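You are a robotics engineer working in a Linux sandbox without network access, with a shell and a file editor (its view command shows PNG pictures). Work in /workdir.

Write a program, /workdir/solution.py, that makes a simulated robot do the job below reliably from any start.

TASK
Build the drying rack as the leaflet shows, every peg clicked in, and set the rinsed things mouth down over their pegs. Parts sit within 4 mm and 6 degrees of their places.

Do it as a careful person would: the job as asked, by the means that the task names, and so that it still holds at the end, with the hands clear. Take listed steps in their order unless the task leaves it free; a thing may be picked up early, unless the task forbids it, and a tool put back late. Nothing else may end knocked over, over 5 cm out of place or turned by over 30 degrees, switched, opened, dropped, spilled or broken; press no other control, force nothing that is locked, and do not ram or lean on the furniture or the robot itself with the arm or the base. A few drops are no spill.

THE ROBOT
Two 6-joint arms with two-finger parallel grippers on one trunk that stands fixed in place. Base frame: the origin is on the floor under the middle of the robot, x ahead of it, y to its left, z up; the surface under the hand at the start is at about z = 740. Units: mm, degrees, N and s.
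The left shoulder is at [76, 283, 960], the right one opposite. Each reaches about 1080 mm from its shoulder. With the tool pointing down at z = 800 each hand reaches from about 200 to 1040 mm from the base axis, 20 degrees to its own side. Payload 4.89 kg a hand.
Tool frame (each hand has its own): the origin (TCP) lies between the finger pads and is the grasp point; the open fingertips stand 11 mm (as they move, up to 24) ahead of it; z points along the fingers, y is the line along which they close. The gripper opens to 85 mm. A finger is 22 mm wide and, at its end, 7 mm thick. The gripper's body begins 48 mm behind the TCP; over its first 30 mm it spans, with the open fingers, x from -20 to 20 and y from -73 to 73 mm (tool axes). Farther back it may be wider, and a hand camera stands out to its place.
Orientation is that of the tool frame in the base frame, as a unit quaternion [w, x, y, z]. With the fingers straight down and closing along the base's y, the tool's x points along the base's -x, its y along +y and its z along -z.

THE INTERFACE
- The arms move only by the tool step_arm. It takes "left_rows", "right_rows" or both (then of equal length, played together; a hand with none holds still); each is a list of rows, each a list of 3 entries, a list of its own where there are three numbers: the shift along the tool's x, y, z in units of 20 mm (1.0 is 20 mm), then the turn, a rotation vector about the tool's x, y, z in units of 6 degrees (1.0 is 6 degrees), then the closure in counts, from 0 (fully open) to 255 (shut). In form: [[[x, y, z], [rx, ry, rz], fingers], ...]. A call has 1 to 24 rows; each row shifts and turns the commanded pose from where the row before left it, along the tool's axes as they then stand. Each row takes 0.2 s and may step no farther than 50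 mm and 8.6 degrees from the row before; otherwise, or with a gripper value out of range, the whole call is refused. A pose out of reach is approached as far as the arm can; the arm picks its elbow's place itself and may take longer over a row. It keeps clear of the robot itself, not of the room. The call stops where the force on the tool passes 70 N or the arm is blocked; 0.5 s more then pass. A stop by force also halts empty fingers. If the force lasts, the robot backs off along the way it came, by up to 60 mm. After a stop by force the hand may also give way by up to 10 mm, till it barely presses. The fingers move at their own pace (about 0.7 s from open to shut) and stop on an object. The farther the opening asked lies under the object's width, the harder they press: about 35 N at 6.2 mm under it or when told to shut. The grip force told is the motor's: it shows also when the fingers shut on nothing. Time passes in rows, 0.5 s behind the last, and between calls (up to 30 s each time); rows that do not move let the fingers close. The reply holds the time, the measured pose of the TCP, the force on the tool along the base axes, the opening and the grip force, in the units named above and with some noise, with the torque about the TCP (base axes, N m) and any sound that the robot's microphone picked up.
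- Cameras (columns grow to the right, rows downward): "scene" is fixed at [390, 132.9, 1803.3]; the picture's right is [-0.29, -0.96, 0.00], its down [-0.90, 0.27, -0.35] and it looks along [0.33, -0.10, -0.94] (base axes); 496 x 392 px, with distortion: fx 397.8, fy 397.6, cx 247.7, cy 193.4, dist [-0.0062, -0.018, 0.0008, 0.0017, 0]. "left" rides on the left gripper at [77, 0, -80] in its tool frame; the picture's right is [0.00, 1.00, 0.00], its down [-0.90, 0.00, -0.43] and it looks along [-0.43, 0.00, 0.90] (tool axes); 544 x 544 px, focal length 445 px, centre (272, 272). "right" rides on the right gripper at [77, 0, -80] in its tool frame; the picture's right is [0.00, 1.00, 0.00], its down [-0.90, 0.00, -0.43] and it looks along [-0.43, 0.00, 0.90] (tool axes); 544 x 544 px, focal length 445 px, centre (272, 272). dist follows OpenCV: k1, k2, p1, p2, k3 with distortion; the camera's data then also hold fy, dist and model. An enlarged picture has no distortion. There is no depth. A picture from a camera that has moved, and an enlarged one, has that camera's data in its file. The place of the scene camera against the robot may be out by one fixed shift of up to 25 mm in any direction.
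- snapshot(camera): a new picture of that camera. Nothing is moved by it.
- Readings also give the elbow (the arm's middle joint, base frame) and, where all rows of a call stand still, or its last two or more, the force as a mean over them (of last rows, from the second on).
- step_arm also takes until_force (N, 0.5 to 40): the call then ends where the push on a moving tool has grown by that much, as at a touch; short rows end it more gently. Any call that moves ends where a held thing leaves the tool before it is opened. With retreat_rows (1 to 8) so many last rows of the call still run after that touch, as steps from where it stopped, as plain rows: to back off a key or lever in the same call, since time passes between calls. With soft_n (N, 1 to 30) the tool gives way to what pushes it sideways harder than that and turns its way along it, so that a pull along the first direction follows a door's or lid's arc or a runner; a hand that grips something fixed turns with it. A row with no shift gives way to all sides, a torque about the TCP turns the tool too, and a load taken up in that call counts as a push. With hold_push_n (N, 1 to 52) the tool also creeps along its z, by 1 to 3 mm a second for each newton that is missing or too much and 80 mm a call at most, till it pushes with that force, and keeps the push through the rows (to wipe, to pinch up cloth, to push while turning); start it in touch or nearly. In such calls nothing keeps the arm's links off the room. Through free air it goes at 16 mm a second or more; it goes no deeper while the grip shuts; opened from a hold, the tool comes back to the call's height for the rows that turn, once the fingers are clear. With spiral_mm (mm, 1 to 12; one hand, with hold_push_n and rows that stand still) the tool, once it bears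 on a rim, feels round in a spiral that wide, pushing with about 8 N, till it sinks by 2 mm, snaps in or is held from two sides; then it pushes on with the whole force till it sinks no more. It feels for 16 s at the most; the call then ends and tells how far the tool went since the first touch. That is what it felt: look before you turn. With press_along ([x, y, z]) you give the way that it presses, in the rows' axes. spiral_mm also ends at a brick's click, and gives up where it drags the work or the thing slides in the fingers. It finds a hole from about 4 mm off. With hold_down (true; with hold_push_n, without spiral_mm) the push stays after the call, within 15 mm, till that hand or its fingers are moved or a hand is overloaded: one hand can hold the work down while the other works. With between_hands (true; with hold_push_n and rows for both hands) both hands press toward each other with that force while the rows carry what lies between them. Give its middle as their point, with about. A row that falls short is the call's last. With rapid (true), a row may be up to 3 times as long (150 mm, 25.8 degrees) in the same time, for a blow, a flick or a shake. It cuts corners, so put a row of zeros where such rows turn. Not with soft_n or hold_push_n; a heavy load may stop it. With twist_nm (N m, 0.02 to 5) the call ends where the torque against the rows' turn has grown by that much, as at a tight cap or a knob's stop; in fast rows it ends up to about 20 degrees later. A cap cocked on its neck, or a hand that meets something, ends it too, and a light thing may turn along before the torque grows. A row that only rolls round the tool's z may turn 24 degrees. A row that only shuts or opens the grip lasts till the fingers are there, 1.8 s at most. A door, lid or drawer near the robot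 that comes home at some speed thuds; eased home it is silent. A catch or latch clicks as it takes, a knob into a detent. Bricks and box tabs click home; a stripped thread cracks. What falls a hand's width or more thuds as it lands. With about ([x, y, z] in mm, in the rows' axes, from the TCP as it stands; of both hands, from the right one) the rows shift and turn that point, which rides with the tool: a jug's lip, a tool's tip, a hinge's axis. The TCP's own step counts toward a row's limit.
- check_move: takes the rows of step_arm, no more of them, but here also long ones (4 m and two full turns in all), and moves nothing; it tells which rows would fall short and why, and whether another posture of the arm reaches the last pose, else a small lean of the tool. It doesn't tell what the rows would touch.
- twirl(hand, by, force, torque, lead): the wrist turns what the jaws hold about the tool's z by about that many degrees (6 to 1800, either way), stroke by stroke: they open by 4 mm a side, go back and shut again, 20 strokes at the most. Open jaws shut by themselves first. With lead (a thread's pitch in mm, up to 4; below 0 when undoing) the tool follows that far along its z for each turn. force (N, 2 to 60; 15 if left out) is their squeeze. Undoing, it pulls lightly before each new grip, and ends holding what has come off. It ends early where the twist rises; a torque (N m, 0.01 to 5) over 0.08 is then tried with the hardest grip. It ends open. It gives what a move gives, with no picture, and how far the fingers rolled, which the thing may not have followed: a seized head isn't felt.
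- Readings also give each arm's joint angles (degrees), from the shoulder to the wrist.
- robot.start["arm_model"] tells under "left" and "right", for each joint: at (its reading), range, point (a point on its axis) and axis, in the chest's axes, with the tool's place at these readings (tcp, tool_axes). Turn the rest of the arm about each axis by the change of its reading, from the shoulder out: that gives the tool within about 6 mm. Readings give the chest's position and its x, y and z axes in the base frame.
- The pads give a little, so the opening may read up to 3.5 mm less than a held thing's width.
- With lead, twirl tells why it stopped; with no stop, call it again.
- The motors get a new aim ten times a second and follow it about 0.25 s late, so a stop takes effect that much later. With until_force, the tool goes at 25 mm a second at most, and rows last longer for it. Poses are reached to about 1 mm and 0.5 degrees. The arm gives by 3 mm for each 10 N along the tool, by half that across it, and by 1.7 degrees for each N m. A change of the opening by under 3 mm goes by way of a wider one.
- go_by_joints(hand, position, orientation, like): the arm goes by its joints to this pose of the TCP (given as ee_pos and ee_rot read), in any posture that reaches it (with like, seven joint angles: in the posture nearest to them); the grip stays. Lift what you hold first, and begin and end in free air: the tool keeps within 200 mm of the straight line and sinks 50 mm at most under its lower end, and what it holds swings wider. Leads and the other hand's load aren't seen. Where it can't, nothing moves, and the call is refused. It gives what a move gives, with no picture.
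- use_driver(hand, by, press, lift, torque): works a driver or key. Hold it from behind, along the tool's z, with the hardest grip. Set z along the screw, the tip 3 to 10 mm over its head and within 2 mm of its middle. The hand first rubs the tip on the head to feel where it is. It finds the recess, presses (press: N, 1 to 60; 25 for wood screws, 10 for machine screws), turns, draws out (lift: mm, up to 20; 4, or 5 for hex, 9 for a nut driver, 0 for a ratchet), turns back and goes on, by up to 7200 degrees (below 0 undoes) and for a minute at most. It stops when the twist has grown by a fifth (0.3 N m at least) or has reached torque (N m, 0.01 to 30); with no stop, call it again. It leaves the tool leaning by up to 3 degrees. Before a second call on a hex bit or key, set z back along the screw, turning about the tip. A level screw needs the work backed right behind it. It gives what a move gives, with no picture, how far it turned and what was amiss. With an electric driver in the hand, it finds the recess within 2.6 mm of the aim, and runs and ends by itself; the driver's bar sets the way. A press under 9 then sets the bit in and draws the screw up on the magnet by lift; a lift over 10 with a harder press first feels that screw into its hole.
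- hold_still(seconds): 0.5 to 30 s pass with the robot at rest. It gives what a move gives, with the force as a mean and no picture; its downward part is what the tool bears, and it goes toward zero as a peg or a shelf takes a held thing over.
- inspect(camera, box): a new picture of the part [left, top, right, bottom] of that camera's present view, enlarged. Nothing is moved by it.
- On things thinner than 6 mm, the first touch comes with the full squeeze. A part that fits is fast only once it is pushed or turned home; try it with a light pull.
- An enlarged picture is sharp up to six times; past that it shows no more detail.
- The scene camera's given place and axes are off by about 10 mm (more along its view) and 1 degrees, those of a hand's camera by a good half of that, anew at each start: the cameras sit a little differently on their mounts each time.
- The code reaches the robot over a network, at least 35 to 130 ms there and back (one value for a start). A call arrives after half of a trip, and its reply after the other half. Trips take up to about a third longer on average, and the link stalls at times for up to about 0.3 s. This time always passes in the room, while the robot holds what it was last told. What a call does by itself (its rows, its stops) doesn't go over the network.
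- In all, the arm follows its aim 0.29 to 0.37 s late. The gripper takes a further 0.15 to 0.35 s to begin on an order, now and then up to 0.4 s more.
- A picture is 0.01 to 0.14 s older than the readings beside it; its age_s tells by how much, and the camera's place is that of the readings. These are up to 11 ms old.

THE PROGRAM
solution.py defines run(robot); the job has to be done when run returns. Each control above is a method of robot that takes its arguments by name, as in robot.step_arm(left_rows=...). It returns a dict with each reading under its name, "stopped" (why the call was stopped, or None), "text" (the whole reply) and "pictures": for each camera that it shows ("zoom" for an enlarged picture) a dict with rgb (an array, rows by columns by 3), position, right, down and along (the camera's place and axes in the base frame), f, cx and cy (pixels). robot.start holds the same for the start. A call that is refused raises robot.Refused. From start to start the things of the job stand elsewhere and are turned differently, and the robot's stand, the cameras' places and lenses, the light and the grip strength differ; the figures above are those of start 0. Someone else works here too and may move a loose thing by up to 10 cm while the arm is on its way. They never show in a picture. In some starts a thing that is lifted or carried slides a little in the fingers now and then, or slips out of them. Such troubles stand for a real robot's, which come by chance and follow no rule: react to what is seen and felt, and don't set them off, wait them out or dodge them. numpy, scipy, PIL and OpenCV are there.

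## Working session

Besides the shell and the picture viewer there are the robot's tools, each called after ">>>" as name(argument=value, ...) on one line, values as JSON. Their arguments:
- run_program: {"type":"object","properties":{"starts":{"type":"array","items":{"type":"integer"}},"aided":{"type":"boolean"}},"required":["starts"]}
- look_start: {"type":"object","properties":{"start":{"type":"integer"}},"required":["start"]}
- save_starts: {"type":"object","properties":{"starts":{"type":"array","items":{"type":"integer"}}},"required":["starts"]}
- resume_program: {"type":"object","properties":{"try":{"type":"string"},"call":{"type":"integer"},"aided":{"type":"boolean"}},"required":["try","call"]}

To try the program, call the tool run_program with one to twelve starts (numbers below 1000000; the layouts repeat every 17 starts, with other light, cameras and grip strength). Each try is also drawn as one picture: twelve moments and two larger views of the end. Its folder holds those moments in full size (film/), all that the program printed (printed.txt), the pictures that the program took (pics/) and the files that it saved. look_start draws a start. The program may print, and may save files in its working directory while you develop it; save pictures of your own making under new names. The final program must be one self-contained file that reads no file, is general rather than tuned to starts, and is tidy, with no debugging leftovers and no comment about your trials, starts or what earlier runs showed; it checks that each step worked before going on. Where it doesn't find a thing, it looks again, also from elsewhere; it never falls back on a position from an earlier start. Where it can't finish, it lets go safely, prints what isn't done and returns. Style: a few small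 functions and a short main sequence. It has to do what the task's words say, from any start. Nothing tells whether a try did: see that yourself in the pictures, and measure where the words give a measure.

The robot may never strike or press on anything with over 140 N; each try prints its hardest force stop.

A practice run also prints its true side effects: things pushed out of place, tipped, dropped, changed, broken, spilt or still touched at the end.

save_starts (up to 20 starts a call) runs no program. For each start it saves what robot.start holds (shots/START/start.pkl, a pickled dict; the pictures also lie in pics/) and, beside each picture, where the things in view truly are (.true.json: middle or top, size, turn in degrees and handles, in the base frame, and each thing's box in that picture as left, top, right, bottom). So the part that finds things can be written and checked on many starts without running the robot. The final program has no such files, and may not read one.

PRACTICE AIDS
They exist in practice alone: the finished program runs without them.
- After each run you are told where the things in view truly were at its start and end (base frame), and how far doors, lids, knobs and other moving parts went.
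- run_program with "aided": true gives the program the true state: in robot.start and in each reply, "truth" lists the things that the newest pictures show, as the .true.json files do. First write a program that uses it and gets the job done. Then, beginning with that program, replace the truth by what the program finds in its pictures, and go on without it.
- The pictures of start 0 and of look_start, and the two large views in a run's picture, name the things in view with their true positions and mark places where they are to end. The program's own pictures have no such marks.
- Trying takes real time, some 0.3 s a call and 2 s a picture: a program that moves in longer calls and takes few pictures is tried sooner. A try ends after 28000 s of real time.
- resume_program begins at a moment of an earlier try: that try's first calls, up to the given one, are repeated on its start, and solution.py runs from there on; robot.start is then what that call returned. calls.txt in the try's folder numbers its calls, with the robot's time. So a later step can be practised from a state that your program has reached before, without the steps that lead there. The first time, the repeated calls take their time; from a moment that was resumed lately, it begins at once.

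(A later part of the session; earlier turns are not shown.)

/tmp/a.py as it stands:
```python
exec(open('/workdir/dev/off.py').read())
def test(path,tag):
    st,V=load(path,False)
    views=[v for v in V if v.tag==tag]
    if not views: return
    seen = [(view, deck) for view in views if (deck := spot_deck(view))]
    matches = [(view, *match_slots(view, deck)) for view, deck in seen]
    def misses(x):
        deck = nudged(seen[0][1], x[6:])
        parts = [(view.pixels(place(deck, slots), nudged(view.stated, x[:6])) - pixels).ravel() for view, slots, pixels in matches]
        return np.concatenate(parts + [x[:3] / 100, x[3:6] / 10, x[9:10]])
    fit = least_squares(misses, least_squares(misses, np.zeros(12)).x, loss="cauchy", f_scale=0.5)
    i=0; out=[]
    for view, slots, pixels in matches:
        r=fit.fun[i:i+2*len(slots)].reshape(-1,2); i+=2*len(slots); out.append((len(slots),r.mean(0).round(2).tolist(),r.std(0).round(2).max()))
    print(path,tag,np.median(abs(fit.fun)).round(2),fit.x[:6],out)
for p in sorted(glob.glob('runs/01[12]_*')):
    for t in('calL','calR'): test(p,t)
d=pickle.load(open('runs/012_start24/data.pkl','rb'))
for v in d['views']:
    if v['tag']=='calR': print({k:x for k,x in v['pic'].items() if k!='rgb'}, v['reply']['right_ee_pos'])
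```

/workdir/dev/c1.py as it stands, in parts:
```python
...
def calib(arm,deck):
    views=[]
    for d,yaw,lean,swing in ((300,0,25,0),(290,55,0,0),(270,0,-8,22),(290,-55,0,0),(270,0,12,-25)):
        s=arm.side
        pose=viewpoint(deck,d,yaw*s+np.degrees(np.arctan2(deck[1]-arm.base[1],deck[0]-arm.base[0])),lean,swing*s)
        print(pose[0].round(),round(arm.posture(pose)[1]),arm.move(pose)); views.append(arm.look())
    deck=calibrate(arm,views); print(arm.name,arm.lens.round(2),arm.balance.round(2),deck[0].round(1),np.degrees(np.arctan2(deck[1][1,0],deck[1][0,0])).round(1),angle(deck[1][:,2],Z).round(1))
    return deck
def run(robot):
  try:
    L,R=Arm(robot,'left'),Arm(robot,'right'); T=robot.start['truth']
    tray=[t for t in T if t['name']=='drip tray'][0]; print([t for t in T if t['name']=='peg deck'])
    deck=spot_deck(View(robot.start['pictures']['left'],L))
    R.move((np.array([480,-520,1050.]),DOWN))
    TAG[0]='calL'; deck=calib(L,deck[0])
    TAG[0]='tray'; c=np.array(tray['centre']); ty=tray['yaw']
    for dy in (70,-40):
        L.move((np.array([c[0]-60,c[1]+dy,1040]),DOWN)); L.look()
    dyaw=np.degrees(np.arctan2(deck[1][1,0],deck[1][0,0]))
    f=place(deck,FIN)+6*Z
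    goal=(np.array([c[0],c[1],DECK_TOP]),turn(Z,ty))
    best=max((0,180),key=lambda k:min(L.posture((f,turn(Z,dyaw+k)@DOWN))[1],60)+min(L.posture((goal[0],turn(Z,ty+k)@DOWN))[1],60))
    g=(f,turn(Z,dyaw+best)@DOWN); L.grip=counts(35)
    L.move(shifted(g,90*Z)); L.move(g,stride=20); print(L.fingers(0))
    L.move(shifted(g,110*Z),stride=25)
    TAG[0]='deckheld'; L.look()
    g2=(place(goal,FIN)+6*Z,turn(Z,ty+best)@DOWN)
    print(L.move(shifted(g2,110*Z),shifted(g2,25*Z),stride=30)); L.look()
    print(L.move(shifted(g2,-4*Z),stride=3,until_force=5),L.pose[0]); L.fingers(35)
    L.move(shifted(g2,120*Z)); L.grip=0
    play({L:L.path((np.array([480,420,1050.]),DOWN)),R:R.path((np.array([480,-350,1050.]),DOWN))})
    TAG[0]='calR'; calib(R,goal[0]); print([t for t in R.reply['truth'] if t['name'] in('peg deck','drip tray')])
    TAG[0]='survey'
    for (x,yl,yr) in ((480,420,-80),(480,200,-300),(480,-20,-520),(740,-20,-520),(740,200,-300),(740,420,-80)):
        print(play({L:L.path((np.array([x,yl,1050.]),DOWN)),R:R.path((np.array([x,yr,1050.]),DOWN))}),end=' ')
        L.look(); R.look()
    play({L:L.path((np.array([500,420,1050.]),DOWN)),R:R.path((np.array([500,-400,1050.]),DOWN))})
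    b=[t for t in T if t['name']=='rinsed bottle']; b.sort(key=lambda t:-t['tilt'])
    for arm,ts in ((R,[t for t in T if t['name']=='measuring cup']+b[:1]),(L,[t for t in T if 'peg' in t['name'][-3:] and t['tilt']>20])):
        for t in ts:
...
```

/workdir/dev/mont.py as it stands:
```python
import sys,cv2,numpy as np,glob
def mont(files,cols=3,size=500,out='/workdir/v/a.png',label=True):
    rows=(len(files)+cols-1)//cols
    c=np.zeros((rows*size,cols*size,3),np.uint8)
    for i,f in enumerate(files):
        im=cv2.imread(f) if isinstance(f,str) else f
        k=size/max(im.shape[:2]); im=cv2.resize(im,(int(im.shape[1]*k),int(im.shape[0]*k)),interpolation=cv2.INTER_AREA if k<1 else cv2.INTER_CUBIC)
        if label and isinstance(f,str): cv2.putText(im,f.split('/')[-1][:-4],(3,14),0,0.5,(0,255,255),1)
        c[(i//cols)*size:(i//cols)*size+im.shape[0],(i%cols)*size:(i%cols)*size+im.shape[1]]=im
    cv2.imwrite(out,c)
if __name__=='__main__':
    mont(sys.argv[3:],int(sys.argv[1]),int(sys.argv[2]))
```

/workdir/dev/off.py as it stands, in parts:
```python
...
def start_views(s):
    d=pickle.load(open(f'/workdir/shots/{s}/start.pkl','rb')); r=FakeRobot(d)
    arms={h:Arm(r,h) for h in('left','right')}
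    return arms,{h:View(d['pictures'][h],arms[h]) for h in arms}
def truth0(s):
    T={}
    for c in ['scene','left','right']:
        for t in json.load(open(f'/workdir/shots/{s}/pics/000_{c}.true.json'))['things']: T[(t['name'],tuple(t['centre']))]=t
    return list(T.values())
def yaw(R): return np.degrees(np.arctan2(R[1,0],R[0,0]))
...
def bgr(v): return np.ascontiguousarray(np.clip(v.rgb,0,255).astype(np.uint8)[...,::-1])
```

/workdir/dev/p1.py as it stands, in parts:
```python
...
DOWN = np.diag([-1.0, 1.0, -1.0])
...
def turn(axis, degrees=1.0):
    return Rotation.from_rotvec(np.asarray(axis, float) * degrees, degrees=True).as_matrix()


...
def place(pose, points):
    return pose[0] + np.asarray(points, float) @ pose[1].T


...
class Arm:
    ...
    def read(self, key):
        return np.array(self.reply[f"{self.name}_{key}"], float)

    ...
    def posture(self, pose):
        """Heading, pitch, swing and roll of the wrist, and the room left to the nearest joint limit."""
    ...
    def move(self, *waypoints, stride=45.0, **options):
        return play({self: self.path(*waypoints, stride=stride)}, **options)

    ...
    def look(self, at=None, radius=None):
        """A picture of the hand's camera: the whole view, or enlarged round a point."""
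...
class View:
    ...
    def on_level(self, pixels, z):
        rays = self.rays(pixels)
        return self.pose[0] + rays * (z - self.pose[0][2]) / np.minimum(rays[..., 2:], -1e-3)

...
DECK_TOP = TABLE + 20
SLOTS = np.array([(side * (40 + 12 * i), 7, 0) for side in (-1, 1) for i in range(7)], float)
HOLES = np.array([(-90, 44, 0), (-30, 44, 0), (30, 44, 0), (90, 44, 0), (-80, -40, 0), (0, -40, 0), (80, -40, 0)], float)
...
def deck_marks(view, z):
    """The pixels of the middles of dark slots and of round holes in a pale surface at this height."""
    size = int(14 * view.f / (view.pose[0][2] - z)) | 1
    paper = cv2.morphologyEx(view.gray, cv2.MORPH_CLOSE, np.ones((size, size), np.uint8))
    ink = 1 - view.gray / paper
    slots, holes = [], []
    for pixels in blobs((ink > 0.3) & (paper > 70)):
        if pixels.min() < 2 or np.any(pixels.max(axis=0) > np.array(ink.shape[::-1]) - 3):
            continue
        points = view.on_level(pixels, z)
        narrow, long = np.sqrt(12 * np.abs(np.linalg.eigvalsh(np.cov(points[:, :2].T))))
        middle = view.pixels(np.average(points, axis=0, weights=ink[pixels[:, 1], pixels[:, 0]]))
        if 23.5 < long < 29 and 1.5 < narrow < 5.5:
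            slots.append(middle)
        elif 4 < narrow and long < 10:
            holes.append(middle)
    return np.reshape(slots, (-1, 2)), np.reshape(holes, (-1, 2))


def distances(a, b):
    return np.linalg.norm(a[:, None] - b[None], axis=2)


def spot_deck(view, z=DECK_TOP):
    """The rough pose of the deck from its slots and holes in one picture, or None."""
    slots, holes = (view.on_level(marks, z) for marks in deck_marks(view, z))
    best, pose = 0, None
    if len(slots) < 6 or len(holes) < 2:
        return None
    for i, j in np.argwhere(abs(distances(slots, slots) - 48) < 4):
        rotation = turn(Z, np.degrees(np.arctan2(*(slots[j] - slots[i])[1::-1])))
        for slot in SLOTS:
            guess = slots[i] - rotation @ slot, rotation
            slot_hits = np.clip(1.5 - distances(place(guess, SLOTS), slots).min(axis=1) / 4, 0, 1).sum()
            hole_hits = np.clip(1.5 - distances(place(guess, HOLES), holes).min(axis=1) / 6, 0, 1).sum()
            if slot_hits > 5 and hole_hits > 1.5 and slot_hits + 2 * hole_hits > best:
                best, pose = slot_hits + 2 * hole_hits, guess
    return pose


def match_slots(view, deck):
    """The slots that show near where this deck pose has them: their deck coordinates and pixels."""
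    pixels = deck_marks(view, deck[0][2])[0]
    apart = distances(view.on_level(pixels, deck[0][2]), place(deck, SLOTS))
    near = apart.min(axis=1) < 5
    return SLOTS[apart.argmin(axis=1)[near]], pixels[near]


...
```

```bash
cd /workdir; python - <<'EOF'
s=open('dev/p1.py').read()
a=s.index('def spot_deck'); b=s.index('def match_slots')
s=s[:a]+'''def spot_deck(view, z=DECK_TOP):
    """The rough pose of the deck from its slots and holes in one picture, or None."""
    marks = deck_marks(view, z)
    best, pose = 0, None
    if len(marks[0]) < 6 or len(marks[1]) < 2:
        return None
    for level in z + np.arange(-12, 13, 4):
        slots, holes = (view.on_level(pixels, level) for pixels in marks)
        for i, j in np.argwhere(abs(distances(slots, slots) - 48) < 1.5):
            rotation = turn(Z, np.degrees(np.arctan2(*(slots[j] - slots[i])[1::-1])))
            for slot in SLOTS:
                guess = slots[i] - rotation @ slot, rotation
                slot_hits = np.clip(1.1 - distances(place(guess, SLOTS), slots).min(axis=1) / 5, 0, 1).sum()
                hole_hits = np.clip(1.5 - distances(place(guess, HOLES), holes).min(axis=1) / 6, 0, 1).sum()
                if slot_hits > 5 and hole_hits > 1.5 and slot_hits + hole_hits > best:
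                    best, pose = slot_hits + hole_hits, guess
    return pose


'''+s[b:]
s=s.replace("if 23.5 < long < 29 and","if 22.5 < long < 30 and").replace("near = apart.min(axis=1) < 5","near = apart.min(axis=1) < 4")
open('dev/p1.py','w').write(s)
EOF
time python /tmp/a.py | sed 's/np.float64//g' | cut -c1-200 | head -18 | awk '{print $1,$2,$3, $NF}'
cat > /tmp/b.py <<'EOF'
exec(open('/workdir/dev/off.py').read())
for s in range(34):
    arms,V=start_views(s); d=spot_deck(V['left']); t=[t for t in truth0(s) if t['name']=='peg deck'][0]
    print(s,None if d is None else ((d[0]-t['centre']).round(),round((yaw(d[1])-t['yaw']+180)%360-180)),end='; ')
EOF
python /tmp/b.py; cat dev/p1.py dev/c1.py > solution.py
```

```text
runs/011_start26 calL 0.1 -0
runs/011_start26 calR 0.08 -0.09],
runs/011_start27 calL 0.08 -0.04],
runs/011_start27 calR 0.11 0.15],
runs/012_start17 calL 0.12 (
runs/012_start17 calR 0.11 -0.01
runs/012_start18 calL 0.1 (
runs/012_start18 calR 0.13 -0.26]
runs/012_start19 calL 0.1 0.46],
runs/012_start19 calR 0.14 -0.19],
runs/012_start20 calL 0.16 -0.51],
runs/012_start21 calL 0.12 -0.1],
runs/012_start21 calR 0.1 -0.04],
runs/012_start22 calL 0.11 (
runs/012_start23 calL 0.09 (
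runs/012_start23 calR 0.15 0.39
runs/012_start24 calL 0.12 -0.1],
runs/012_start24 calR 0.1 -0.16],
0 (array([-4.,  3., -1.]), 0); 1 (array([-1., -3., -5.]), 0); 2 (array([ 5., -4.,  3.]), 0); 3 (array([-0., -4.,  7.]), 0); 4 (array([ 1., -8., -1.]), 0); 5 (array([-2.,  6., -1.]), 0); 6 (array([ 5.,  4., -4.]), 0); 7 (array([ 3., -4., -1.]), 1); 8 (array([-4., -1.,  3.]), 1); 9 (array([-3., -9.,  3.]), -1); 10 (array([-8., -3.,  7.]), 0); 11 (array([-4.,  3.,  1.]), 0); 12 (array([  5.,   6., -12.]), 0); 13 (array([-2., -1.,  7.]), 1); 14 (array([  7.,   4., -11.]), 0); 15 (array([-0.,  6.,  4.]), 0); 16 (array([-5., -8.,  3.]), 0); 17 (array([  4.,   3., -13.]), -1); 18 (array([ 9.,  4., -5.]), 1); 19 (array([-3., -6.,  3.]), 0); 20 (array([-6.,  2.,  3.]), 0); 21 (array([-1., -3., -1.]), 0); 22 (array([-2.,  5.,  3.]), 0); 23 (array([-14.,   3.,   8.]), 1); 24 (array([-3., -4., -5.]), 0); 25 (array([ 4., -0., -1.]), 0); 26 (array([  3.,   2., -13.]), -1); 27 (array([-4., -5., -1.]), 0); 28 (array([  6.,   1., -15.]), 1); 29 (array([-0.,  1., -8.]), 0); 30 (array([ 7.,  1., -5.]), 1); 31 None; 32 (array([ 1.,  4., -4.]), 0); 33 (array([-7., -0.,  7.]), -1); 
real	0m7.327s
user	0m7.396s
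sys	0m0.221s
```

```bash
cd /workdir; cat > /tmp/b.py <<'EOF'
exec(open('/workdir/dev/off.py').read())
arms,V=start_views(31); v=V['left']; m=deck_marks(v,760); print(len(m[0]),len(m[1])); im=bgr(v)
for q in m[0]: cv2.circle(im,tuple(q.round().astype(int)),2,(0,0,255),-1)
for q in m[1]: cv2.circle(im,tuple(q.round().astype(int)),2,(0,255,0),-1)
print([t for t in truth0(31) if t['name']=='peg deck'])
mont([im],1,800)
EOF
python /tmp/b.py
```

```text
1 1
[{'name': 'peg deck', 'centre': [642.0, 177.0, 763.0], 'size': [246.0, 146.0, 38.0], 'yaw': -103.0, 'tilt': 0, 'foot_top_z': [744.0, 782.0]}]
```

View /workdir/v/a.png

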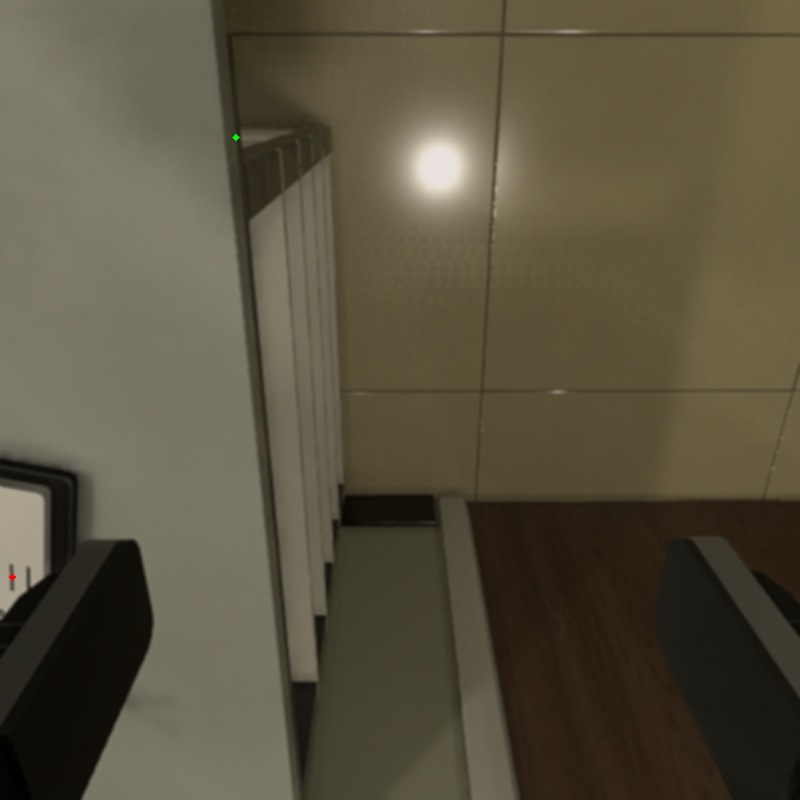

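```bash
cd /workdir; cat > /tmp/b.py <<'EOF'
exec(open('/workdir/dev/off.py').read())
for s in range(34):
    arms,V=start_views(s); print(s,arms['left'].pose[0].round(),arms['right'].pose[0].round(),arms['left'].posture(arms['left'].pose)[0].round(),arms['right'].posture(arms['right'].pose)[0].round(),[t['centre'] for t in truth0(s) if t['name']=='peg deck'])
EOF
python /tmp/b.py
python - <<'EOF'
s=open('/workdir/dev/c1.py').read()
s=s.replace("    R.move((np.array([480,-520,1050.]),DOWN))\n","""    R.move((np.array([480,-520,1050.]),DOWN))
    if not deck:
        L.move((np.array([560,260,1080.]),DOWN)); deck=spot_deck(L.look())
""")
s=s.replace("print([t for t in T if t['name']=='peg deck'])","").replace("print(pose[0].round(),round(arm.posture(pose)[1]),arm.move(pose));","arm.move(pose);").replace("print([t for t in R.reply['truth'] if t['name'] in('peg deck','drip tray')])","")
open('/workdir/dev/c1.py','w').write(s)
EOF
cat dev/p1.py dev/c1.py > solution.py
```

```text
0 [ 591.  348. 1038.] [ 518. -215. 1059.] [ 7. -0.  0. -7.] [ 9. -0.  0. -9.] [[615.0, 349.0, 765.0]]
1 [555. 214. 992.] [ 676. -244.  999.] [-8. -0.  0.  8.] [ 4. -0.  0. -4.] [[502.0, 252.0, 765.0]]
2 [ 533.  174. 1071.] [ 675. -302.  996.] [-13.  -0.   0.  13.] [-1. -0.  0.  1.] [[601.0, 247.0, 765.0]]
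3 [ 638.  198. 1013.] [ 590. -277. 1041.] [-9. -0.  0.  9.] [ 1. -0.  0. -1.] [[581.0, 288.0, 765.0]]
4 [ 551.  102. 1033.] [ 555. -325. 1058.] [-20.  -0.   0.  20.] [-5. -0.  0.  5.] [[562.0, 240.0, 765.0]]
5 [ 557.  301. 1037.] [ 577. -252. 1017.] [ 2. -0.  0. -2.] [ 4. -0.  0. -4.] [[570.0, 446.0, 765.0]]
6 [566. 226. 994.] [ 717. -342. 1023.] [-7. -0.  0.  7.] [-5. -0.  0.  5.] [[586.0, 321.0, 764.0]]
7 [ 535.  167. 1066.] [ 641. -290.  996.] [-14.  -0.   0.  14.] [-0. -0.  0.  0.] [[585.0, 226.0, 765.0]]
8 [ 493.  266. 1056.] [ 571. -184.  994.] [-3. -0.  0.  3.] [ 11.  -0.   0. -11.] [[618.0, 349.0, 765.0]]
9 [ 620.  128. 1070.] [ 662. -423.  984.] [-15.  -0.   0.  15.] [-13.  -0.   0.  13.] [[569.0, 295.0, 765.0]]
10 [ 617.  208. 1073.] [ 555. -232.  996.] [-8. -0.  0.  8.] [ 6. -0.  0. -6.] [[540.0, 277.0, 765.0]]
11 [ 635.  316. 1009.] [ 586. -324. 1007.] [ 3. -0.  0. -3.] [-4. -0.  0.  4.] [[674.0, 322.0, 767.0]]
12 [ 549.  115. 1070.] [ 634. -389. 1030.] [-19.  -0.   0.  19.] [-10.  -0.   0.  10.] [[551.0, 156.0, 764.0]]
13 [597. 289. 976.] [ 523. -201.  992.] [ 0. -0.  0. -0.] [ 10.  -0.   0. -10.] [[503.0, 337.0, 765.0]]
14 [541. 147. 993.] [ 705. -347. 1033.] [-16.  -0.   0.  16.] [-5. -0. -0.  6.] [[642.0, 177.0, 763.0]]
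15 [ 525.  196. 1076.] [ 504. -246. 1033.] [-11.  -0.   0.  11.] [ 5. -0.  0. -5.] [[619.0, 306.0, 764.0]]
16 [ 585.  223. 1006.] [ 577. -275. 1056.] [-7. -0.  0.  7.] [ 1. -0.  0. -1.] [[602.0, 291.0, 765.0]]
17 [ 588.  349. 1025.] [ 536. -165. 1023.] [ 7. -0.  0. -7.] [ 14.  -0.   0. -14.] [[615.0, 349.0, 765.0]]
18 [ 572.  254. 1018.] [ 672. -327. 1033.] [-4. -0.  0.  4.] [-4. -0.  0.  4.] [[502.0, 252.0, 765.0]]
19 [ 672.  267. 1052.] [ 554. -244.  986.] [-2. -0.  0.  2.] [ 5. -0.  0. -5.] [[602.0, 247.0, 765.0]]
20 [ 603.  209. 1018.] [ 566. -331. 1070.] [-8. -0.  0.  8.] [-5. -0.  0.  5.] [[581.0, 288.0, 765.0]]
21 [ 531.  181. 1053.] [ 722. -347. 1003.] [-12.  -0.   0.  12.] [-5. -0. -0.  5.] [[562.0, 240.0, 765.0]]
22 [ 665.  290. 1027.] [ 670. -273. 1064.] [ 0. -0.  0. -0.] [ 1. -0.  0. -1.] [[570.0, 446.0, 765.0]]
23 [ 646.  221. 1033.] [ 591. -252. 1074.] [-6. -0.  0.  6.] [ 4. -0.  0. -4.] [[586.0, 321.0, 764.0]]
24 [ 558.  236. 1070.] [ 682. -360. 1055.] [-6. -0.  0.  6.] [-7. -0. -0.  7.] [[585.0, 226.0, 765.0]]
25 [ 533.  173. 1084.] [ 634. -233.  978.] [-13.  -0.   0.  13.] [ 5. -0.  0. -5.] [[619.0, 349.0, 765.0]]
26 [ 548.  120. 1068.] [ 675. -376. 1046.] [-18.  -0.   0.  18.] [-8. -0. -0.  9.] [[569.0, 295.0, 765.0]]
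27 [ 554.  216. 1017.] [ 681. -375.  986.] [-8. -0.  0.  8.] [-8. -0.  0.  8.] [[540.0, 277.0, 765.0]]
28 [732. 303. 979.] [ 526. -193. 1073.] [ 1. -0.  0. -1.] [ 11.  -0.   0. -11.] [[674.0, 322.0, 767.0]]
29 [ 619.  164. 1064.] [ 536. -342.  977.] [-12.  -0.   0.  12.] [-7. -0.  0.  7.] [[551.0, 156.0, 764.0]]
30 [ 520.  208. 1083.] [ 511. -231. 1043.] [-9. -0.  0.  9.] [ 7. -0.  0. -7.] [[503.0, 337.0, 765.0]]
31 [ 417.  562. 1077.] [ 665. -406. 1015.] [ 42.  -0.   0. -42.] [-11.  -0.   0.  11.] [[642.0, 177.0, 763.0]]
32 [ 556.  228. 1012.] [ 526. -195. 1033.] [-7. -0.  0.  7.] [ 11.  -0.   0. -11.] [[619.0, 306.0, 764.0]]
33 [ 606.  257. 1010.] [ 527. -192. 1041.] [-3. -0.  0.  3.] [ 11.  -0.   0. -11.] [[602.0, 291.0, 765.0]]
```

>>> run_program(starts=[20,22,24,25,28,29,30,31,32,33], aided=true)

```text
start 20: the program ran to its end; ended at 104 s after 73 calls; force stops 0; side effects: none; picture: runs/013_start20/film.png
truly, at the start (base frame, mm): drip tray middle [615.0, -88.0, 748.0], turned -90.0 degrees; peg deck middle [581.0, 288.0, 765.0], turned 88.0 degrees; rinsed bottle middle [488.0, -215.0, 780.0], turned -21.0 degrees; rinsed bottle middle [861.0, -391.0, 780.0], turned 74.0 degrees; rinsed bottle middle [737.0, -530.0, 780.0], turned -27.0 degrees; rinsed bottle middle [354.0, -288.0, 780.0], turned -116.0 degrees; measuring cup middle [650.0, -273.0, 765.0], turned -13.0 degrees; yellow funnel middle [428.0, -324.0, 768.0], turned 153.0 degrees; lens pot middle [647.0, -525.0, 758.0], turned -157.0 degrees; tall peg middle [553.0, 94.0, 783.0], turned -8.0 degrees; tall peg middle [836.0, 224.0, 771.0], turned 85.0 degrees; tall peg middle [767.0, 401.0, 771.0], turned 179.0 degrees; tall peg middle [516.0, 134.0, 775.0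], turned 36.0 degrees; short peg middle [739.0, 158.0, 762.0], turned 31.0 degrees; short peg middle [771.0, 326.0, 760.0], turned -40.0 degrees; short peg middle [728.0, 229.0, 774.0], turned 37.0 degrees
truly, at the end (base frame, mm): drip tray middle [615.0, -88.0, 748.0], turned -90.0 degrees; peg deck middle [616.0, -89.0, 763.0], turned -90.0 degrees; rinsed bottle middle [488.0, -215.0, 780.0], turned -21.0 degrees; rinsed bottle middle [861.0, -391.0, 780.0], turned 74.0 degrees; rinsed bottle middle [737.0, -530.0, 780.0], turned -27.0 degrees; rinsed bottle middle [354.0, -288.0, 780.0], turned -116.0 degrees; measuring cup middle [650.0, -273.0, 765.0], turned -13.0 degrees; yellow funnel middle [428.0, -324.0, 768.0], turned 153.0 degrees; lens pot middle [647.0, -525.0, 758.0], turned -157.0 degrees; tall peg middle [553.0, 94.0, 783.0], turned -8.0 degrees; tall peg middle [836.0, 224.0, 771.0], turned 85.0 degrees; tall peg middle [767.0, 401.0, 771.0], turned 179.0 degrees; tall peg middle [516.0, 134.0, 775.0], turned 36.0 degrees; short peg middle [739.0, 158.0, 762.0], turned 31.0 degrees; short peg middle [771.0, 326.0, 760.0], turned -40.0 degrees; short peg middle [728.0, 229.0, 774.0], turned 37.0 degrees
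left [ 1.    1.86  5.93 -0.11 -0.47 -1.08] [0.98 0.98 1.04] [580.3 287.8 762.5] 89.0 0.4
7.7
None
stopped in row 10 (left hand): the force on the tool changed by as much as was asked; the commanded pose now lies on the row's line, as far along as the tool got [622.4 -88.6 787.4]
right [ 0.34  7.85  5.93  0.21  0.17 -0.37] [0.98 0.98 1.05] [616.5 -88.5 760.1] -89.2 0.1
None None None None None None

start 22: the program ran to its end; ended at 112 s after 73 calls; force stops 0; side effects: none; picture: runs/013_start22/film.png
truly, at the start (base frame, mm): drip tray middle [615.0, 12.0, 748.0], turned -90.0 degrees; peg deck middle [570.0, 446.0, 765.0], turned 108.0 degrees; rinsed bottle middle [645.0, -248.0, 784.0], turned 75.0 degrees; rinsed bottle middle [803.0, -300.0, 780.0], turned 119.0 degrees; rinsed bottle middle [526.0, -449.0, 780.0], turned -18.0 degrees; rinsed bottle middle [717.0, -381.0, 780.0], turned -65.0 degrees; measuring cup middle [398.0, -291.0, 761.0], turned -4.0 degrees; yellow funnel middle [429.0, -3.0, 768.0], turned -97.0 degrees; lens pot middle [448.0, -231.0, 758.0], turned 83.0 degrees; tall peg middle [758.0, 477.0, 771.0], turned -38.0 degrees; tall peg middle [721.0, 115.0, 771.0], turned -140.0 degrees; tall peg middle [812.0, 262.0, 771.0], turned -7.0 degrees; tall peg middle [474.0, 83.0, 771.0], turned -71.0 degrees; short peg middle [609.0, 247.0, 760.0], turned 57.0 degrees; short peg middle [592.0, 176.0, 747.0], turned 157.0 degrees; short peg middle [565.0, 247.0, 760.0], turned -105.0 degrees
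truly, at the end (base frame, mm): drip tray middle [615.0, 12.0, 748.0], turned -90.0 degrees; peg deck middle [617.0, 12.0, 763.0], turned -90.0 degrees; rinsed bottle middle [645.0, -248.0, 784.0], turned 75.0 degrees; rinsed bottle middle [803.0, -300.0, 780.0], turned 119.0 degrees; rinsed bottle middle [526.0, -449.0, 780.0], turned -18.0 degrees; rinsed bottle middle [717.0, -381.0, 780.0], turned -65.0 degrees; measuring cup middle [398.0, -291.0, 761.0], turned -4.0 degrees; yellow funnel middle [429.0, -3.0, 768.0], turned -97.0 degrees; lens pot middle [448.0, -231.0, 758.0], turned 83.0 degrees; tall peg middle [758.0, 477.0, 771.0], turned -38.0 degrees; tall peg middle [721.0, 115.0, 771.0], turned -140.0 degrees; tall peg middle [812.0, 262.0, 771.0], turned -7.0 degrees; tall peg middle [474.0, 83.0, 771.0], turned -71.0 degrees; short peg middle [609.0, 247.0, 760.0], turned 57.0 degrees; short peg middle [592.0, 176.0, 747.0], turned 157.0 degrees; short peg middle [565.0, 247.0, 760.0], turned -105.0 degrees
left [-2.97 -5.41  4.39 -0.51 -0.55  1.01] [0.97 0.97 1.06] [569.7 446.3 762.5] 107.0 0.2
8.1
None
stopped in row 10 (left hand): the force on the tool changed by as much as was asked; the commanded pose now lies on the row's line, as far along as the tool got [622.5  12.1 788.7]
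right [-1.5  -3.3   4.86 -0.64 -0.12  0.75] [0.98 0.96 1.06] [615.4  12.8 759.9] -90.8 0.4
None None None None None None

start 24: the program crashed; ended at 64 s after 36 calls; force stops 0; side effects: none; picture: runs/013_start24/film.png
truly, at the start (base frame, mm): drip tray middle [665.0, -138.0, 748.0], turned -90.0 degrees; peg deck middle [585.0, 226.0, 765.0], turned -27.0 degrees; rinsed bottle middle [663.0, -568.0, 780.0], turned 61.0 degrees; rinsed bottle middle [492.0, -167.0, 780.0], turned -123.0 degrees; rinsed bottle middle [847.0, -578.0, 780.0], turned -19.0 degrees; rinsed bottle middle [875.0, -439.0, 780.0], turned -66.0 degrees; measuring cup middle [406.0, -327.0, 761.0], turned -28.0 degrees; yellow funnel middle [516.0, -313.0, 768.0], turned 23.0 degrees; lens pot middle [601.0, -425.0, 762.0], turned -167.0 degrees; tall peg middle [751.0, 351.0, 771.0], turned -12.0 degrees; tall peg middle [895.0, 178.0, 771.0], turned -137.0 degrees; tall peg middle [820.0, 176.0, 771.0], turned 91.0 degrees; tall peg middle [539.0, -3.0, 771.0], turned -127.0 degrees; short peg middle [867.0, 310.0, 756.0], turned -26.0 degrees; short peg middle [769.0, -83.0, 756.0], turned 29.0 degrees; short peg middle [877.0, 124.0, 756.0], turned 112.0 degrees
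truly, at the end (base frame, mm): drip tray middle [665.0, -138.0, 748.0], turned -90.0 degrees; peg deck middle [586.0, 228.0, 765.0], turned -27.0 degrees; rinsed bottle middle [663.0, -568.0, 780.0], turned 61.0 degrees; rinsed bottle middle [492.0, -167.0, 780.0], turned -123.0 degrees; measuring cup middle [406.0, -327.0, 761.0], turned -28.0 degrees; yellow funnel middle [516.0, -313.0, 768.0], turned 23.0 degrees; lens pot middle [601.0, -425.0, 762.0], turned -167.0 degrees; tall peg middle [751.0, 351.0, 771.0], turned -12.0 degrees; tall peg middle [895.0, 178.0, 771.0], turned -137.0 degrees; tall peg middle [820.0, 176.0, 771.0], turned 91.0 degrees; tall peg middle [539.0, -3.0, 771.0], turned -127.0 degrees; short peg middle [867.0, 310.0, 756.0], turned -26.0 degrees; short peg middle [769.0, -83.0, 756.0], turned 29.0 degrees; short peg middle [877.0, 124.0, 756.0], turned 112.0 degrees; leaflet middle [927.0, -138.0, 873.0], turned -95.0 degrees; job tray middle [685.0, -413.0, 746.0], turned 0.0 degrees
left [ 3.4   0.38 -1.1  -0.51  0.1   0.71] [0.97 0.97 1.07] [584.8 226.4 761.4] -27.0 0.6
7.9
None
None [ 671.2 -138.2  782.9]
Traceback (most recent call last):
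  File "solution.py", line 346, in run
    TAG[0]='calR'; calib(R,goal[0]);
                   ~~~~~^^^^^^^^^^^
  File "solution.py", line 319, in calib
    deck=calibrate(arm,views); print(arm.name,arm.lens.round(2),arm.balance.round(2),deck[0].round(1),np.degrees(np.arctan2(deck[1][1,0],deck[1][0,0])).round(1),angle(deck[1][:,2],Z).round(1))
  File "solution.py", line 289, in calibrate
    raise Trouble("the deck shows in too few pictures")
<run_path>.Trouble: the deck shows in too few pictures

start 25: the program ran to its end; ended at 105 s after 73 calls; force stops 0; side effects: none; picture: runs/013_start25/film.png
truly, at the start (base frame, mm): drip tray middle [615.0, -88.0, 748.0], turned -90.0 degrees; peg deck middle [619.0, 349.0, 765.0], turned 86.0 degrees; rinsed bottle middle [416.0, -217.0, 780.0], turned -44.0 degrees; rinsed bottle middle [803.0, -397.0, 780.0], turned -125.0 degrees; rinsed bottle middle [564.0, -389.0, 784.0], turned 67.0 degrees; rinsed bottle middle [604.0, -287.0, 784.0], turned -136.0 degrees; measuring cup middle [482.0, -92.0, 761.0], turned -163.0 degrees; yellow funnel middle [489.0, -481.0, 772.0], turned -159.0 degrees; lens pot middle [661.0, -360.0, 762.0], turned 99.0 degrees; tall peg middle [833.0, 275.0, 749.0], turned 48.0 degrees; tall peg middle [788.0, 398.0, 771.0], turned 9.0 degrees; tall peg middle [827.0, 364.0, 771.0], turned -81.0 degrees; tall peg middle [824.0, 244.0, 771.0], turned 94.0 degrees; short peg middle [841.0, 326.0, 756.0], turned 63.0 degrees; short peg middle [722.0, 44.0, 756.0], turned -101.0 degrees; short peg middle [807.0, 156.0, 756.0], turned 28.0 degrees
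truly, at the end (base frame, mm): drip tray middle [615.0, -88.0, 748.0], turned -90.0 degrees; peg deck middle [616.0, -91.0, 766.0], turned -90.0 degrees; rinsed bottle middle [416.0, -217.0, 780.0], turned -44.0 degrees; rinsed bottle middle [803.0, -397.0, 780.0], turned -125.0 degrees; rinsed bottle middle [564.0, -389.0, 784.0], turned 67.0 degrees; rinsed bottle middle [604.0, -287.0, 784.0], turned -136.0 degrees; measuring cup middle [482.0, -92.0, 761.0], turned -163.0 degrees; yellow funnel middle [489.0, -481.0, 772.0], turned -159.0 degrees; lens pot middle [661.0, -360.0, 762.0], turned 99.0 degrees; tall peg middle [833.0, 275.0, 749.0], turned 48.0 degrees; tall peg middle [788.0, 398.0, 771.0], turned 9.0 degrees; tall peg middle [827.0, 364.0, 771.0], turned -81.0 degrees; tall peg middle [824.0, 244.0, 771.0], turned 94.0 degrees; short peg middle [841.0, 326.0, 756.0], turned 63.0 degrees; short peg middle [722.0, 44.0, 756.0], turned -101.0 degrees; short peg middle [807.0, 156.0, 756.0], turned 28.0 degrees
left [ 0.92 -2.77 -0.52  0.13 -0.2  -0.21] [1.06 0.97 0.97] [619.1 349.  761.7] 86.4 0.7
8.2
None
stopped in row 10 (left hand): the force on the tool changed by as much as was asked; the commanded pose now lies on the row's line, as far along as the tool got [622.3 -87.8 787.7]
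right [-2.17 -5.94  1.58 -0.38  0.21  0.02] [1.05 0.98 0.98] [616.5 -91.7 763.1] -89.2 1.7
None None None None None None

start 28: the program ran to its end; ended at 110 s after 78 calls; force stops 0; side effects: none; picture: runs/013_start28/film.png
truly, at the start (base frame, mm): drip tray middle [715.0, -38.0, 748.0], turned -90.0 degrees; peg deck middle [674.0, 322.0, 767.0], turned 93.0 degrees; rinsed bottle middle [589.0, -107.0, 780.0], turned -19.0 degrees; rinsed bottle middle [971.0, -352.0, 780.0], turned -131.0 degrees; rinsed bottle middle [787.0, -520.0, 780.0], turned -23.0 degrees; rinsed bottle middle [496.0, -454.0, 780.0], turned 133.0 degrees; measuring cup middle [561.0, -264.0, 761.0], turned 15.0 degrees; yellow funnel middle [582.0, 1.0, 768.0], turned -147.0 degrees; lens pot middle [846.0, -331.0, 762.0], turned -59.0 degrees; tall peg middle [946.0, 216.0, 771.0], turned -60.0 degrees; tall peg middle [837.0, 446.0, 749.0], turned 174.0 degrees; tall peg middle [914.0, 274.0, 749.0], turned 73.0 degrees; tall peg middle [828.0, -120.0, 771.0], turned 125.0 degrees; short peg middle [947.0, 313.0, 756.0], turned 1.0 degrees; short peg middle [891.0, 213.0, 756.0], turned -162.0 degrees; short peg middle [911.0, 400.0, 756.0], turned -154.0 degrees
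truly, at the end (base frame, mm): drip tray middle [715.0, -38.0, 748.0], turned -90.0 degrees; peg deck middle [717.0, -41.0, 766.0], turned -90.0 degrees; rinsed bottle middle [971.0, -352.0, 780.0], turned -131.0 degrees; rinsed bottle middle [787.0, -520.0, 780.0], turned -23.0 degrees; rinsed bottle middle [496.0, -454.0, 780.0], turned 133.0 degrees; measuring cup middle [561.0, -264.0, 761.0], turned 15.0 degrees; lens pot middle [846.0, -331.0, 762.0], turned -59.0 degrees; tall peg middle [946.0, 216.0, 771.0], turned -60.0 degrees; tall peg middle [837.0, 446.0, 749.0], turned 174.0 degrees; tall peg middle [914.0, 274.0, 749.0], turned 73.0 degrees; tall peg middle [828.0, -120.0, 771.0], turned 125.0 degrees; short peg middle [947.0, 313.0, 756.0], turned 1.0 degrees; short peg middle [891.0, 213.0, 756.0], turned -162.0 degrees; short peg middle [911.0, 400.0, 756.0], turned -154.0 degrees; job tray middle [735.0, -313.0, 746.0], turned -78.0 degrees; job tray middle [738.0, 291.0, 749.0], turned -107.0 degrees
left [ -3.48   1.43 -14.96   0.32   0.3    1.26] [0.95 0.99 1.07] [673.8 321.3 764.7] 92.6 1.8
8.1
None
stopped in row 10 (left hand): the force on the tool changed by as much as was asked; the commanded pose now lies on the row's line, as far along as the tool got [722.7 -38.6 790.9]
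right [ 1.25 -1.52  1.03  0.33  0.61 -0.08] [0.95 0.99 1.07] [715.8 -40.6 762.5] -90.2 1.3
None None None None None None

start 29: the program ran to its end; ended at 95 s after 67 calls; force stops 0; side effects: none; picture: runs/013_start29/film.png
truly, at the start (base frame, mm): drip tray middle [665.0, -188.0, 748.0], turned -90.0 degrees; peg deck middle [551.0, 156.0, 764.0], turned 77.0 degrees; rinsed bottle middle [433.0, -376.0, 780.0], turned -167.0 degrees; rinsed bottle middle [738.0, -384.0, 784.0], turned -37.0 degrees; rinsed bottle middle [966.0, -457.0, 780.0], turned -106.0 degrees; measuring cup middle [873.0, -469.0, 761.0], turned -35.0 degrees; yellow funnel middle [508.0, -325.0, 768.0], turned -2.0 degrees; lens pot middle [446.0, -464.0, 758.0], turned -102.0 degrees; tall peg middle [679.0, 44.0, 775.0], turned -176.0 degrees; tall peg middle [871.0, 60.0, 771.0], turned -73.0 degrees; tall peg middle [888.0, 138.0, 771.0], turned -45.0 degrees; tall peg middle [722.0, 278.0, 771.0], turned -55.0 degrees; short peg middle [705.0, 199.0, 760.0], turned 2.0 degrees; short peg middle [897.0, 199.0, 756.0], turned 149.0 degrees; short peg middle [579.0, 9.0, 760.0], turned -22.0 degrees; job tray middle [685.0, -463.0, 746.0], turned -78.0 degrees
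truly, at the end (base frame, mm): drip tray middle [665.0, -188.0, 748.0], turned -90.0 degrees; peg deck middle [666.0, -191.0, 766.0], turned -90.0 degrees; rinsed bottle middle [433.0, -376.0, 780.0], turned -167.0 degrees; rinsed bottle middle [738.0, -384.0, 784.0], turned -37.0 degrees; rinsed bottle middle [966.0, -457.0, 780.0], turned -106.0 degrees; rinsed bottle middle [741.0, -509.0, 784.0], turned -54.0 degrees; measuring cup middle [873.0, -469.0, 761.0], turned -35.0 degrees; yellow funnel middle [508.0, -325.0, 768.0], turned -2.0 degrees; lens pot middle [446.0, -464.0, 758.0], turned -102.0 degrees; tall peg middle [679.0, 44.0, 775.0], turned -176.0 degrees; tall peg middle [871.0, 60.0, 771.0], turned -73.0 degrees; tall peg middle [888.0, 138.0, 771.0], turned -45.0 degrees; tall peg middle [722.0, 278.0, 771.0], turned -55.0 degrees; short peg middle [705.0, 199.0, 760.0], turned 2.0 degrees; short peg middle [897.0, 199.0, 756.0], turned 149.0 degrees; short peg middle [579.0, 9.0, 760.0], turned -22.0 degrees
left [-2.35  6.25 -2.44  0.65  0.34 -0.77] [1.   0.98 1.01] [551.4 154.9 761.3] 77.3 0.3
8.0
None
stopped in row 10 (left hand): the force on the tool changed by as much as was asked; the commanded pose now lies on the row's line, as far along as the tool got [ 672.2 -188.4  790.7]
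right [-0.08 -1.63  3.54  0.09  0.62 -0.66] [0.97 0.99 1.04] [ 664.9 -191.6  762.8] -89.4 1.6
None None None None None None

start 30: the program ran to its end; ended at 108 s after 77 calls; force stops 0; side effects: none; picture: runs/013_start30/film.png
truly, at the start (base frame, mm): drip tray middle [615.0, 12.0, 748.0], turned -90.0 degrees; peg deck middle [503.0, 337.0, 765.0], turned -14.0 degrees; rinsed bottle middle [395.0, -133.0, 780.0], turned 16.0 degrees; rinsed bottle middle [730.0, -470.0, 780.0], turned 177.0 degrees; rinsed bottle middle [517.0, -115.0, 757.0], turned 9.0 degrees; rinsed bottle middle [467.0, -302.0, 780.0], turned -14.0 degrees; measuring cup middle [640.0, -253.0, 765.0], turned -106.0 degrees; yellow funnel middle [840.0, -247.0, 768.0], turned -89.0 degrees; lens pot middle [727.0, -262.0, 762.0], turned -61.0 degrees; tall peg middle [826.0, 301.0, 771.0], turned -79.0 degrees; tall peg middle [750.0, 506.0, 771.0], turned 58.0 degrees; tall peg middle [814.0, 440.0, 771.0], turned -37.0 degrees; tall peg middle [738.0, 330.0, 764.0], turned -102.0 degrees; short peg middle [791.0, 275.0, 747.0], turned -97.0 degrees; short peg middle [508.0, 124.0, 756.0], turned -146.0 degrees; short peg middle [839.0, 369.0, 756.0], turned -180.0 degrees
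truly, at the end (base frame, mm): drip tray middle [615.0, 12.0, 748.0], turned -90.0 degrees; peg deck middle [617.0, 11.0, 763.0], turned -90.0 degrees; rinsed bottle middle [730.0, -470.0, 780.0], turned 177.0 degrees; rinsed bottle middle [517.0, -115.0, 757.0], turned 9.0 degrees; rinsed bottle middle [467.0, -302.0, 780.0], turned -14.0 degrees; measuring cup middle [640.0, -253.0, 765.0], turned -106.0 degrees; yellow funnel middle [840.0, -247.0, 768.0], turned -89.0 degrees; lens pot middle [727.0, -262.0, 762.0], turned -61.0 degrees; tall peg middle [826.0, 301.0, 771.0], turned -79.0 degrees; tall peg middle [750.0, 506.0, 771.0], turned 58.0 degrees; tall peg middle [814.0, 440.0, 771.0], turned -37.0 degrees; tall peg middle [738.0, 330.0, 764.0], turned -102.0 degrees; short peg middle [791.0, 275.0, 747.0], turned -97.0 degrees; short peg middle [508.0, 124.0, 756.0], turned -146.0 degrees; short peg middle [839.0, 369.0, 756.0], turned -180.0 degrees; job tray middle [636.0, 317.0, 749.0], turned -102.0 degrees
left [-3.04 -6.09 -2.9  -0.33  0.32  0.39] [1.05 0.98 0.97] [502.5 337.2 762. ] -14.4 3.0
8.2
None
stopped in row 9 (left hand): the force on the tool changed by as much as was asked; the commanded pose now lies on the row's line, as far along as the tool got [622.7  10.5 794.1]
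right [-1.3  -0.81  0.92 -0.3   0.12  0.43] [1.01 0.99 1.  ] [616.5  11.9 759.5] -90.2 0.2
None None None None None None

start 31: the program ran to its end; ended at 120 s after 84 calls; force stops 0; side effects: none; picture: runs/013_start31/film.png
truly, at the start (base frame, mm): drip tray middle [567.0, -151.0, 748.0], turned 11.0 degrees; peg deck middle [642.0, 177.0, 763.0], turned -103.0 degrees; rinsed bottle middle [604.0, -395.0, 784.0], turned -95.0 degrees; rinsed bottle middle [728.0, -398.0, 784.0], turned -171.0 degrees; rinsed bottle middle [918.0, -392.0, 780.0], turned -12.0 degrees; rinsed bottle middle [470.0, -441.0, 780.0], turned 164.0 degrees; measuring cup middle [684.0, -319.0, 765.0], turned 17.0 degrees; yellow funnel middle [674.0, -594.0, 768.0], turned -20.0 degrees; lens pot middle [377.0, -181.0, 758.0], turned -3.0 degrees; tall peg middle [697.0, 4.0, 771.0], turned -172.0 degrees; tall peg middle [818.0, 313.0, 771.0], turned 135.0 degrees; tall peg middle [851.0, 119.0, 749.0], turned 108.0 degrees; tall peg middle [883.0, 149.0, 771.0], turned 102.0 degrees; short peg middle [872.0, 261.0, 747.0], turned 76.0 degrees; short peg middle [824.0, 234.0, 760.0], turned 128.0 degrees; short peg middle [852.0, 93.0, 747.0], turned 164.0 degrees
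truly, at the end (base frame, mm): drip tray middle [567.0, -151.0, 748.0], turned 11.0 degrees; peg deck middle [566.0, -151.0, 763.0], turned 11.0 degrees; rinsed bottle middle [604.0, -395.0, 784.0], turned -95.0 degrees; rinsed bottle middle [728.0, -398.0, 784.0], turned -171.0 degrees; rinsed bottle middle [918.0, -392.0, 780.0], turned -12.0 degrees; rinsed bottle middle [470.0, -441.0, 780.0], turned 164.0 degrees; measuring cup middle [684.0, -319.0, 765.0], turned 17.0 degrees; yellow funnel middle [674.0, -594.0, 768.0], turned -20.0 degrees; lens pot middle [377.0, -181.0, 758.0], turned -3.0 degrees; tall peg middle [697.0, 4.0, 771.0], turned -172.0 degrees; tall peg middle [818.0, 313.0, 771.0], turned 135.0 degrees; tall peg middle [851.0, 119.0, 749.0], turned 108.0 degrees; tall peg middle [883.0, 149.0, 771.0], turned 102.0 degrees; short peg middle [872.0, 261.0, 747.0], turned 76.0 degrees; short peg middle [824.0, 234.0, 760.0], turned 128.0 degrees; short peg middle [852.0, 93.0, 747.0], turned 164.0 degrees
left [-0.91  2.31  6.57  0.91  0.24 -0.34] [0.93 0.98 1.11] [642.2 176.7 760.4] -102.4 0.2
7.7
None
stopped in row 10 (left hand): the force on the tool changed by as much as was asked; the commanded pose now lies on the row's line, as far along as the tool got [ 565.3 -145.1  787.6]
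right [ 3.21  2.78 -0.57  0.52  0.31 -0.49] [0.97 0.97 1.07] [ 567.  -151.9  760.1] 11.0 0.2
None None None None None None

start 32: the program ran to its end; ended at 108 s after 72 calls; force stops 0; side effects: none; picture: runs/013_start32/film.png
truly, at the start (base frame, mm): drip tray middle [665.0, -38.0, 748.0], turned -90.0 degrees; peg deck middle [619.0, 306.0, 764.0], turned 163.0 degrees; rinsed bottle middle [619.0, -225.0, 784.0], turned 179.0 degrees; rinsed bottle middle [660.0, -462.0, 780.0], turned -53.0 degrees; rinsed bottle middle [738.0, -485.0, 780.0], turned 74.0 degrees; rinsed bottle middle [904.0, -320.0, 780.0], turned 38.0 degrees; measuring cup middle [443.0, -21.0, 761.0], turned -80.0 degrees; yellow funnel middle [727.0, -392.0, 772.0], turned 128.0 degrees; lens pot middle [538.0, 1.0, 758.0], turned 94.0 degrees; tall peg middle [878.0, 374.0, 771.0], turned 10.0 degrees; tall peg middle [774.0, 453.0, 771.0], turned -104.0 degrees; tall peg middle [835.0, 306.0, 771.0], turned -84.0 degrees; tall peg middle [771.0, 29.0, 771.0], turned 178.0 degrees; short peg middle [830.0, 236.0, 756.0], turned -8.0 degrees; short peg middle [528.0, 91.0, 756.0], turned 0.0 degrees; short peg middle [663.0, 104.0, 747.0], turned -76.0 degrees
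truly, at the end (base frame, mm): drip tray middle [665.0, -38.0, 748.0], turned -90.0 degrees; peg deck middle [667.0, -39.0, 766.0], turned -90.0 degrees; rinsed bottle middle [619.0, -225.0, 784.0], turned 179.0 degrees; rinsed bottle middle [660.0, -462.0, 780.0], turned -53.0 degrees; rinsed bottle middle [738.0, -485.0, 780.0], turned 74.0 degrees; rinsed bottle middle [904.0, -320.0, 780.0], turned 38.0 degrees; measuring cup middle [443.0, -21.0, 761.0], turned -80.0 degrees; yellow funnel middle [727.0, -392.0, 772.0], turned 128.0 degrees; lens pot middle [538.0, 1.0, 758.0], turned 94.0 degrees; tall peg middle [878.0, 374.0, 771.0], turned 10.0 degrees; tall peg middle [774.0, 453.0, 771.0], turned -104.0 degrees; tall peg middle [835.0, 306.0, 771.0], turned -84.0 degrees; tall peg middle [771.0, 29.0, 771.0], turned 178.0 degrees; short peg middle [830.0, 236.0, 756.0], turned -8.0 degrees; short peg middle [528.0, 91.0, 756.0], turned 0.0 degrees; short peg middle [663.0, 104.0, 747.0], turned -76.0 degrees
left [-3.23 -0.79 -2.63 -0.19  0.05 -0.02] [0.97 0.99 1.04] [618.9 306.4 762.1] 163.1 0.4
8.0
None
stopped in row 9 (left hand): the force on the tool changed by as much as was asked; the commanded pose now lies on the row's line, as far along as the tool got [672.8 -37.7 793.6]
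right [-0.13 -1.44  3.22 -0.09 -0.25 -0.23] [0.98 0.98 1.03] [667.6 -37.9 762.5] -90.1 0.1
None None None None None None

start 33: the program ran to its end; ended at 113 s after 72 calls; force stops 0; side effects: none; picture: runs/013_start33/film.png
truly, at the start (base frame, mm): drip tray middle [615.0, -88.0, 748.0], turned -90.0 degrees; peg deck middle [602.0, 291.0, 765.0], turned 59.0 degrees; rinsed bottle middle [522.0, -553.0, 780.0], turned -109.0 degrees; rinsed bottle middle [816.0, -372.0, 780.0], turned -74.0 degrees; rinsed bottle middle [558.0, -424.0, 784.0], turned -59.0 degrees; rinsed bottle middle [427.0, -284.0, 780.0], turned 161.0 degrees; measuring cup middle [452.0, -47.0, 761.0], turned -135.0 degrees; yellow funnel middle [629.0, -431.0, 772.0], turned 104.0 degrees; lens pot middle [461.0, -154.0, 758.0], turned 79.0 degrees; tall peg middle [746.0, 389.0, 771.0], turned -81.0 degrees; tall peg middle [792.0, 211.0, 771.0], turned -52.0 degrees; tall peg middle [454.0, 46.0, 771.0], turned -167.0 degrees; tall peg middle [721.0, 6.0, 771.0], turned 24.0 degrees; short peg middle [738.0, 124.0, 760.0], turned -6.0 degrees; short peg middle [524.0, 137.0, 760.0], turned 148.0 degrees; short peg middle [832.0, 270.0, 747.0], turned -90.0 degrees
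truly, at the end (base frame, mm): drip tray middle [615.0, -88.0, 748.0], turned -90.0 degrees; peg deck middle [617.0, -88.0, 763.0], turned -90.0 degrees; rinsed bottle middle [522.0, -553.0, 780.0], turned -109.0 degrees; rinsed bottle middle [816.0, -372.0, 780.0], turned -74.0 degrees; rinsed bottle middle [558.0, -424.0, 784.0], turned -59.0 degrees; rinsed bottle middle [427.0, -284.0, 780.0], turned 161.0 degrees; measuring cup middle [452.0, -47.0, 761.0], turned -135.0 degrees; yellow funnel middle [629.0, -431.0, 772.0], turned 104.0 degrees; lens pot middle [461.0, -154.0, 758.0], turned 79.0 degrees; tall peg middle [746.0, 389.0, 771.0], turned -81.0 degrees; tall peg middle [792.0, 211.0, 771.0], turned -52.0 degrees; short peg middle [832.0, 270.0, 747.0], turned -90.0 degrees; job tray middle [635.0, -363.0, 746.0], turned -78.0 degrees; job tray middle [636.0, 217.0, 749.0], turned -102.0 degrees
left [ 0.97  3.08 11.04 -0.03  0.12 -1.26] [0.95 0.98 1.08] [602.9 290.9 762.4] 59.2 0.1
8.1
None
stopped in row 9 (left hand): the force on the tool changed by as much as was asked; the commanded pose now lies on the row's line, as far along as the tool got [622.8 -88.6 794.1]
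right [ 0.86  2.74 -4.36 -0.43 -0.2   0.35] [0.98 0.97 1.05] [617.2 -88.5 760. ] -90.2 0.1
None None None None None None
```

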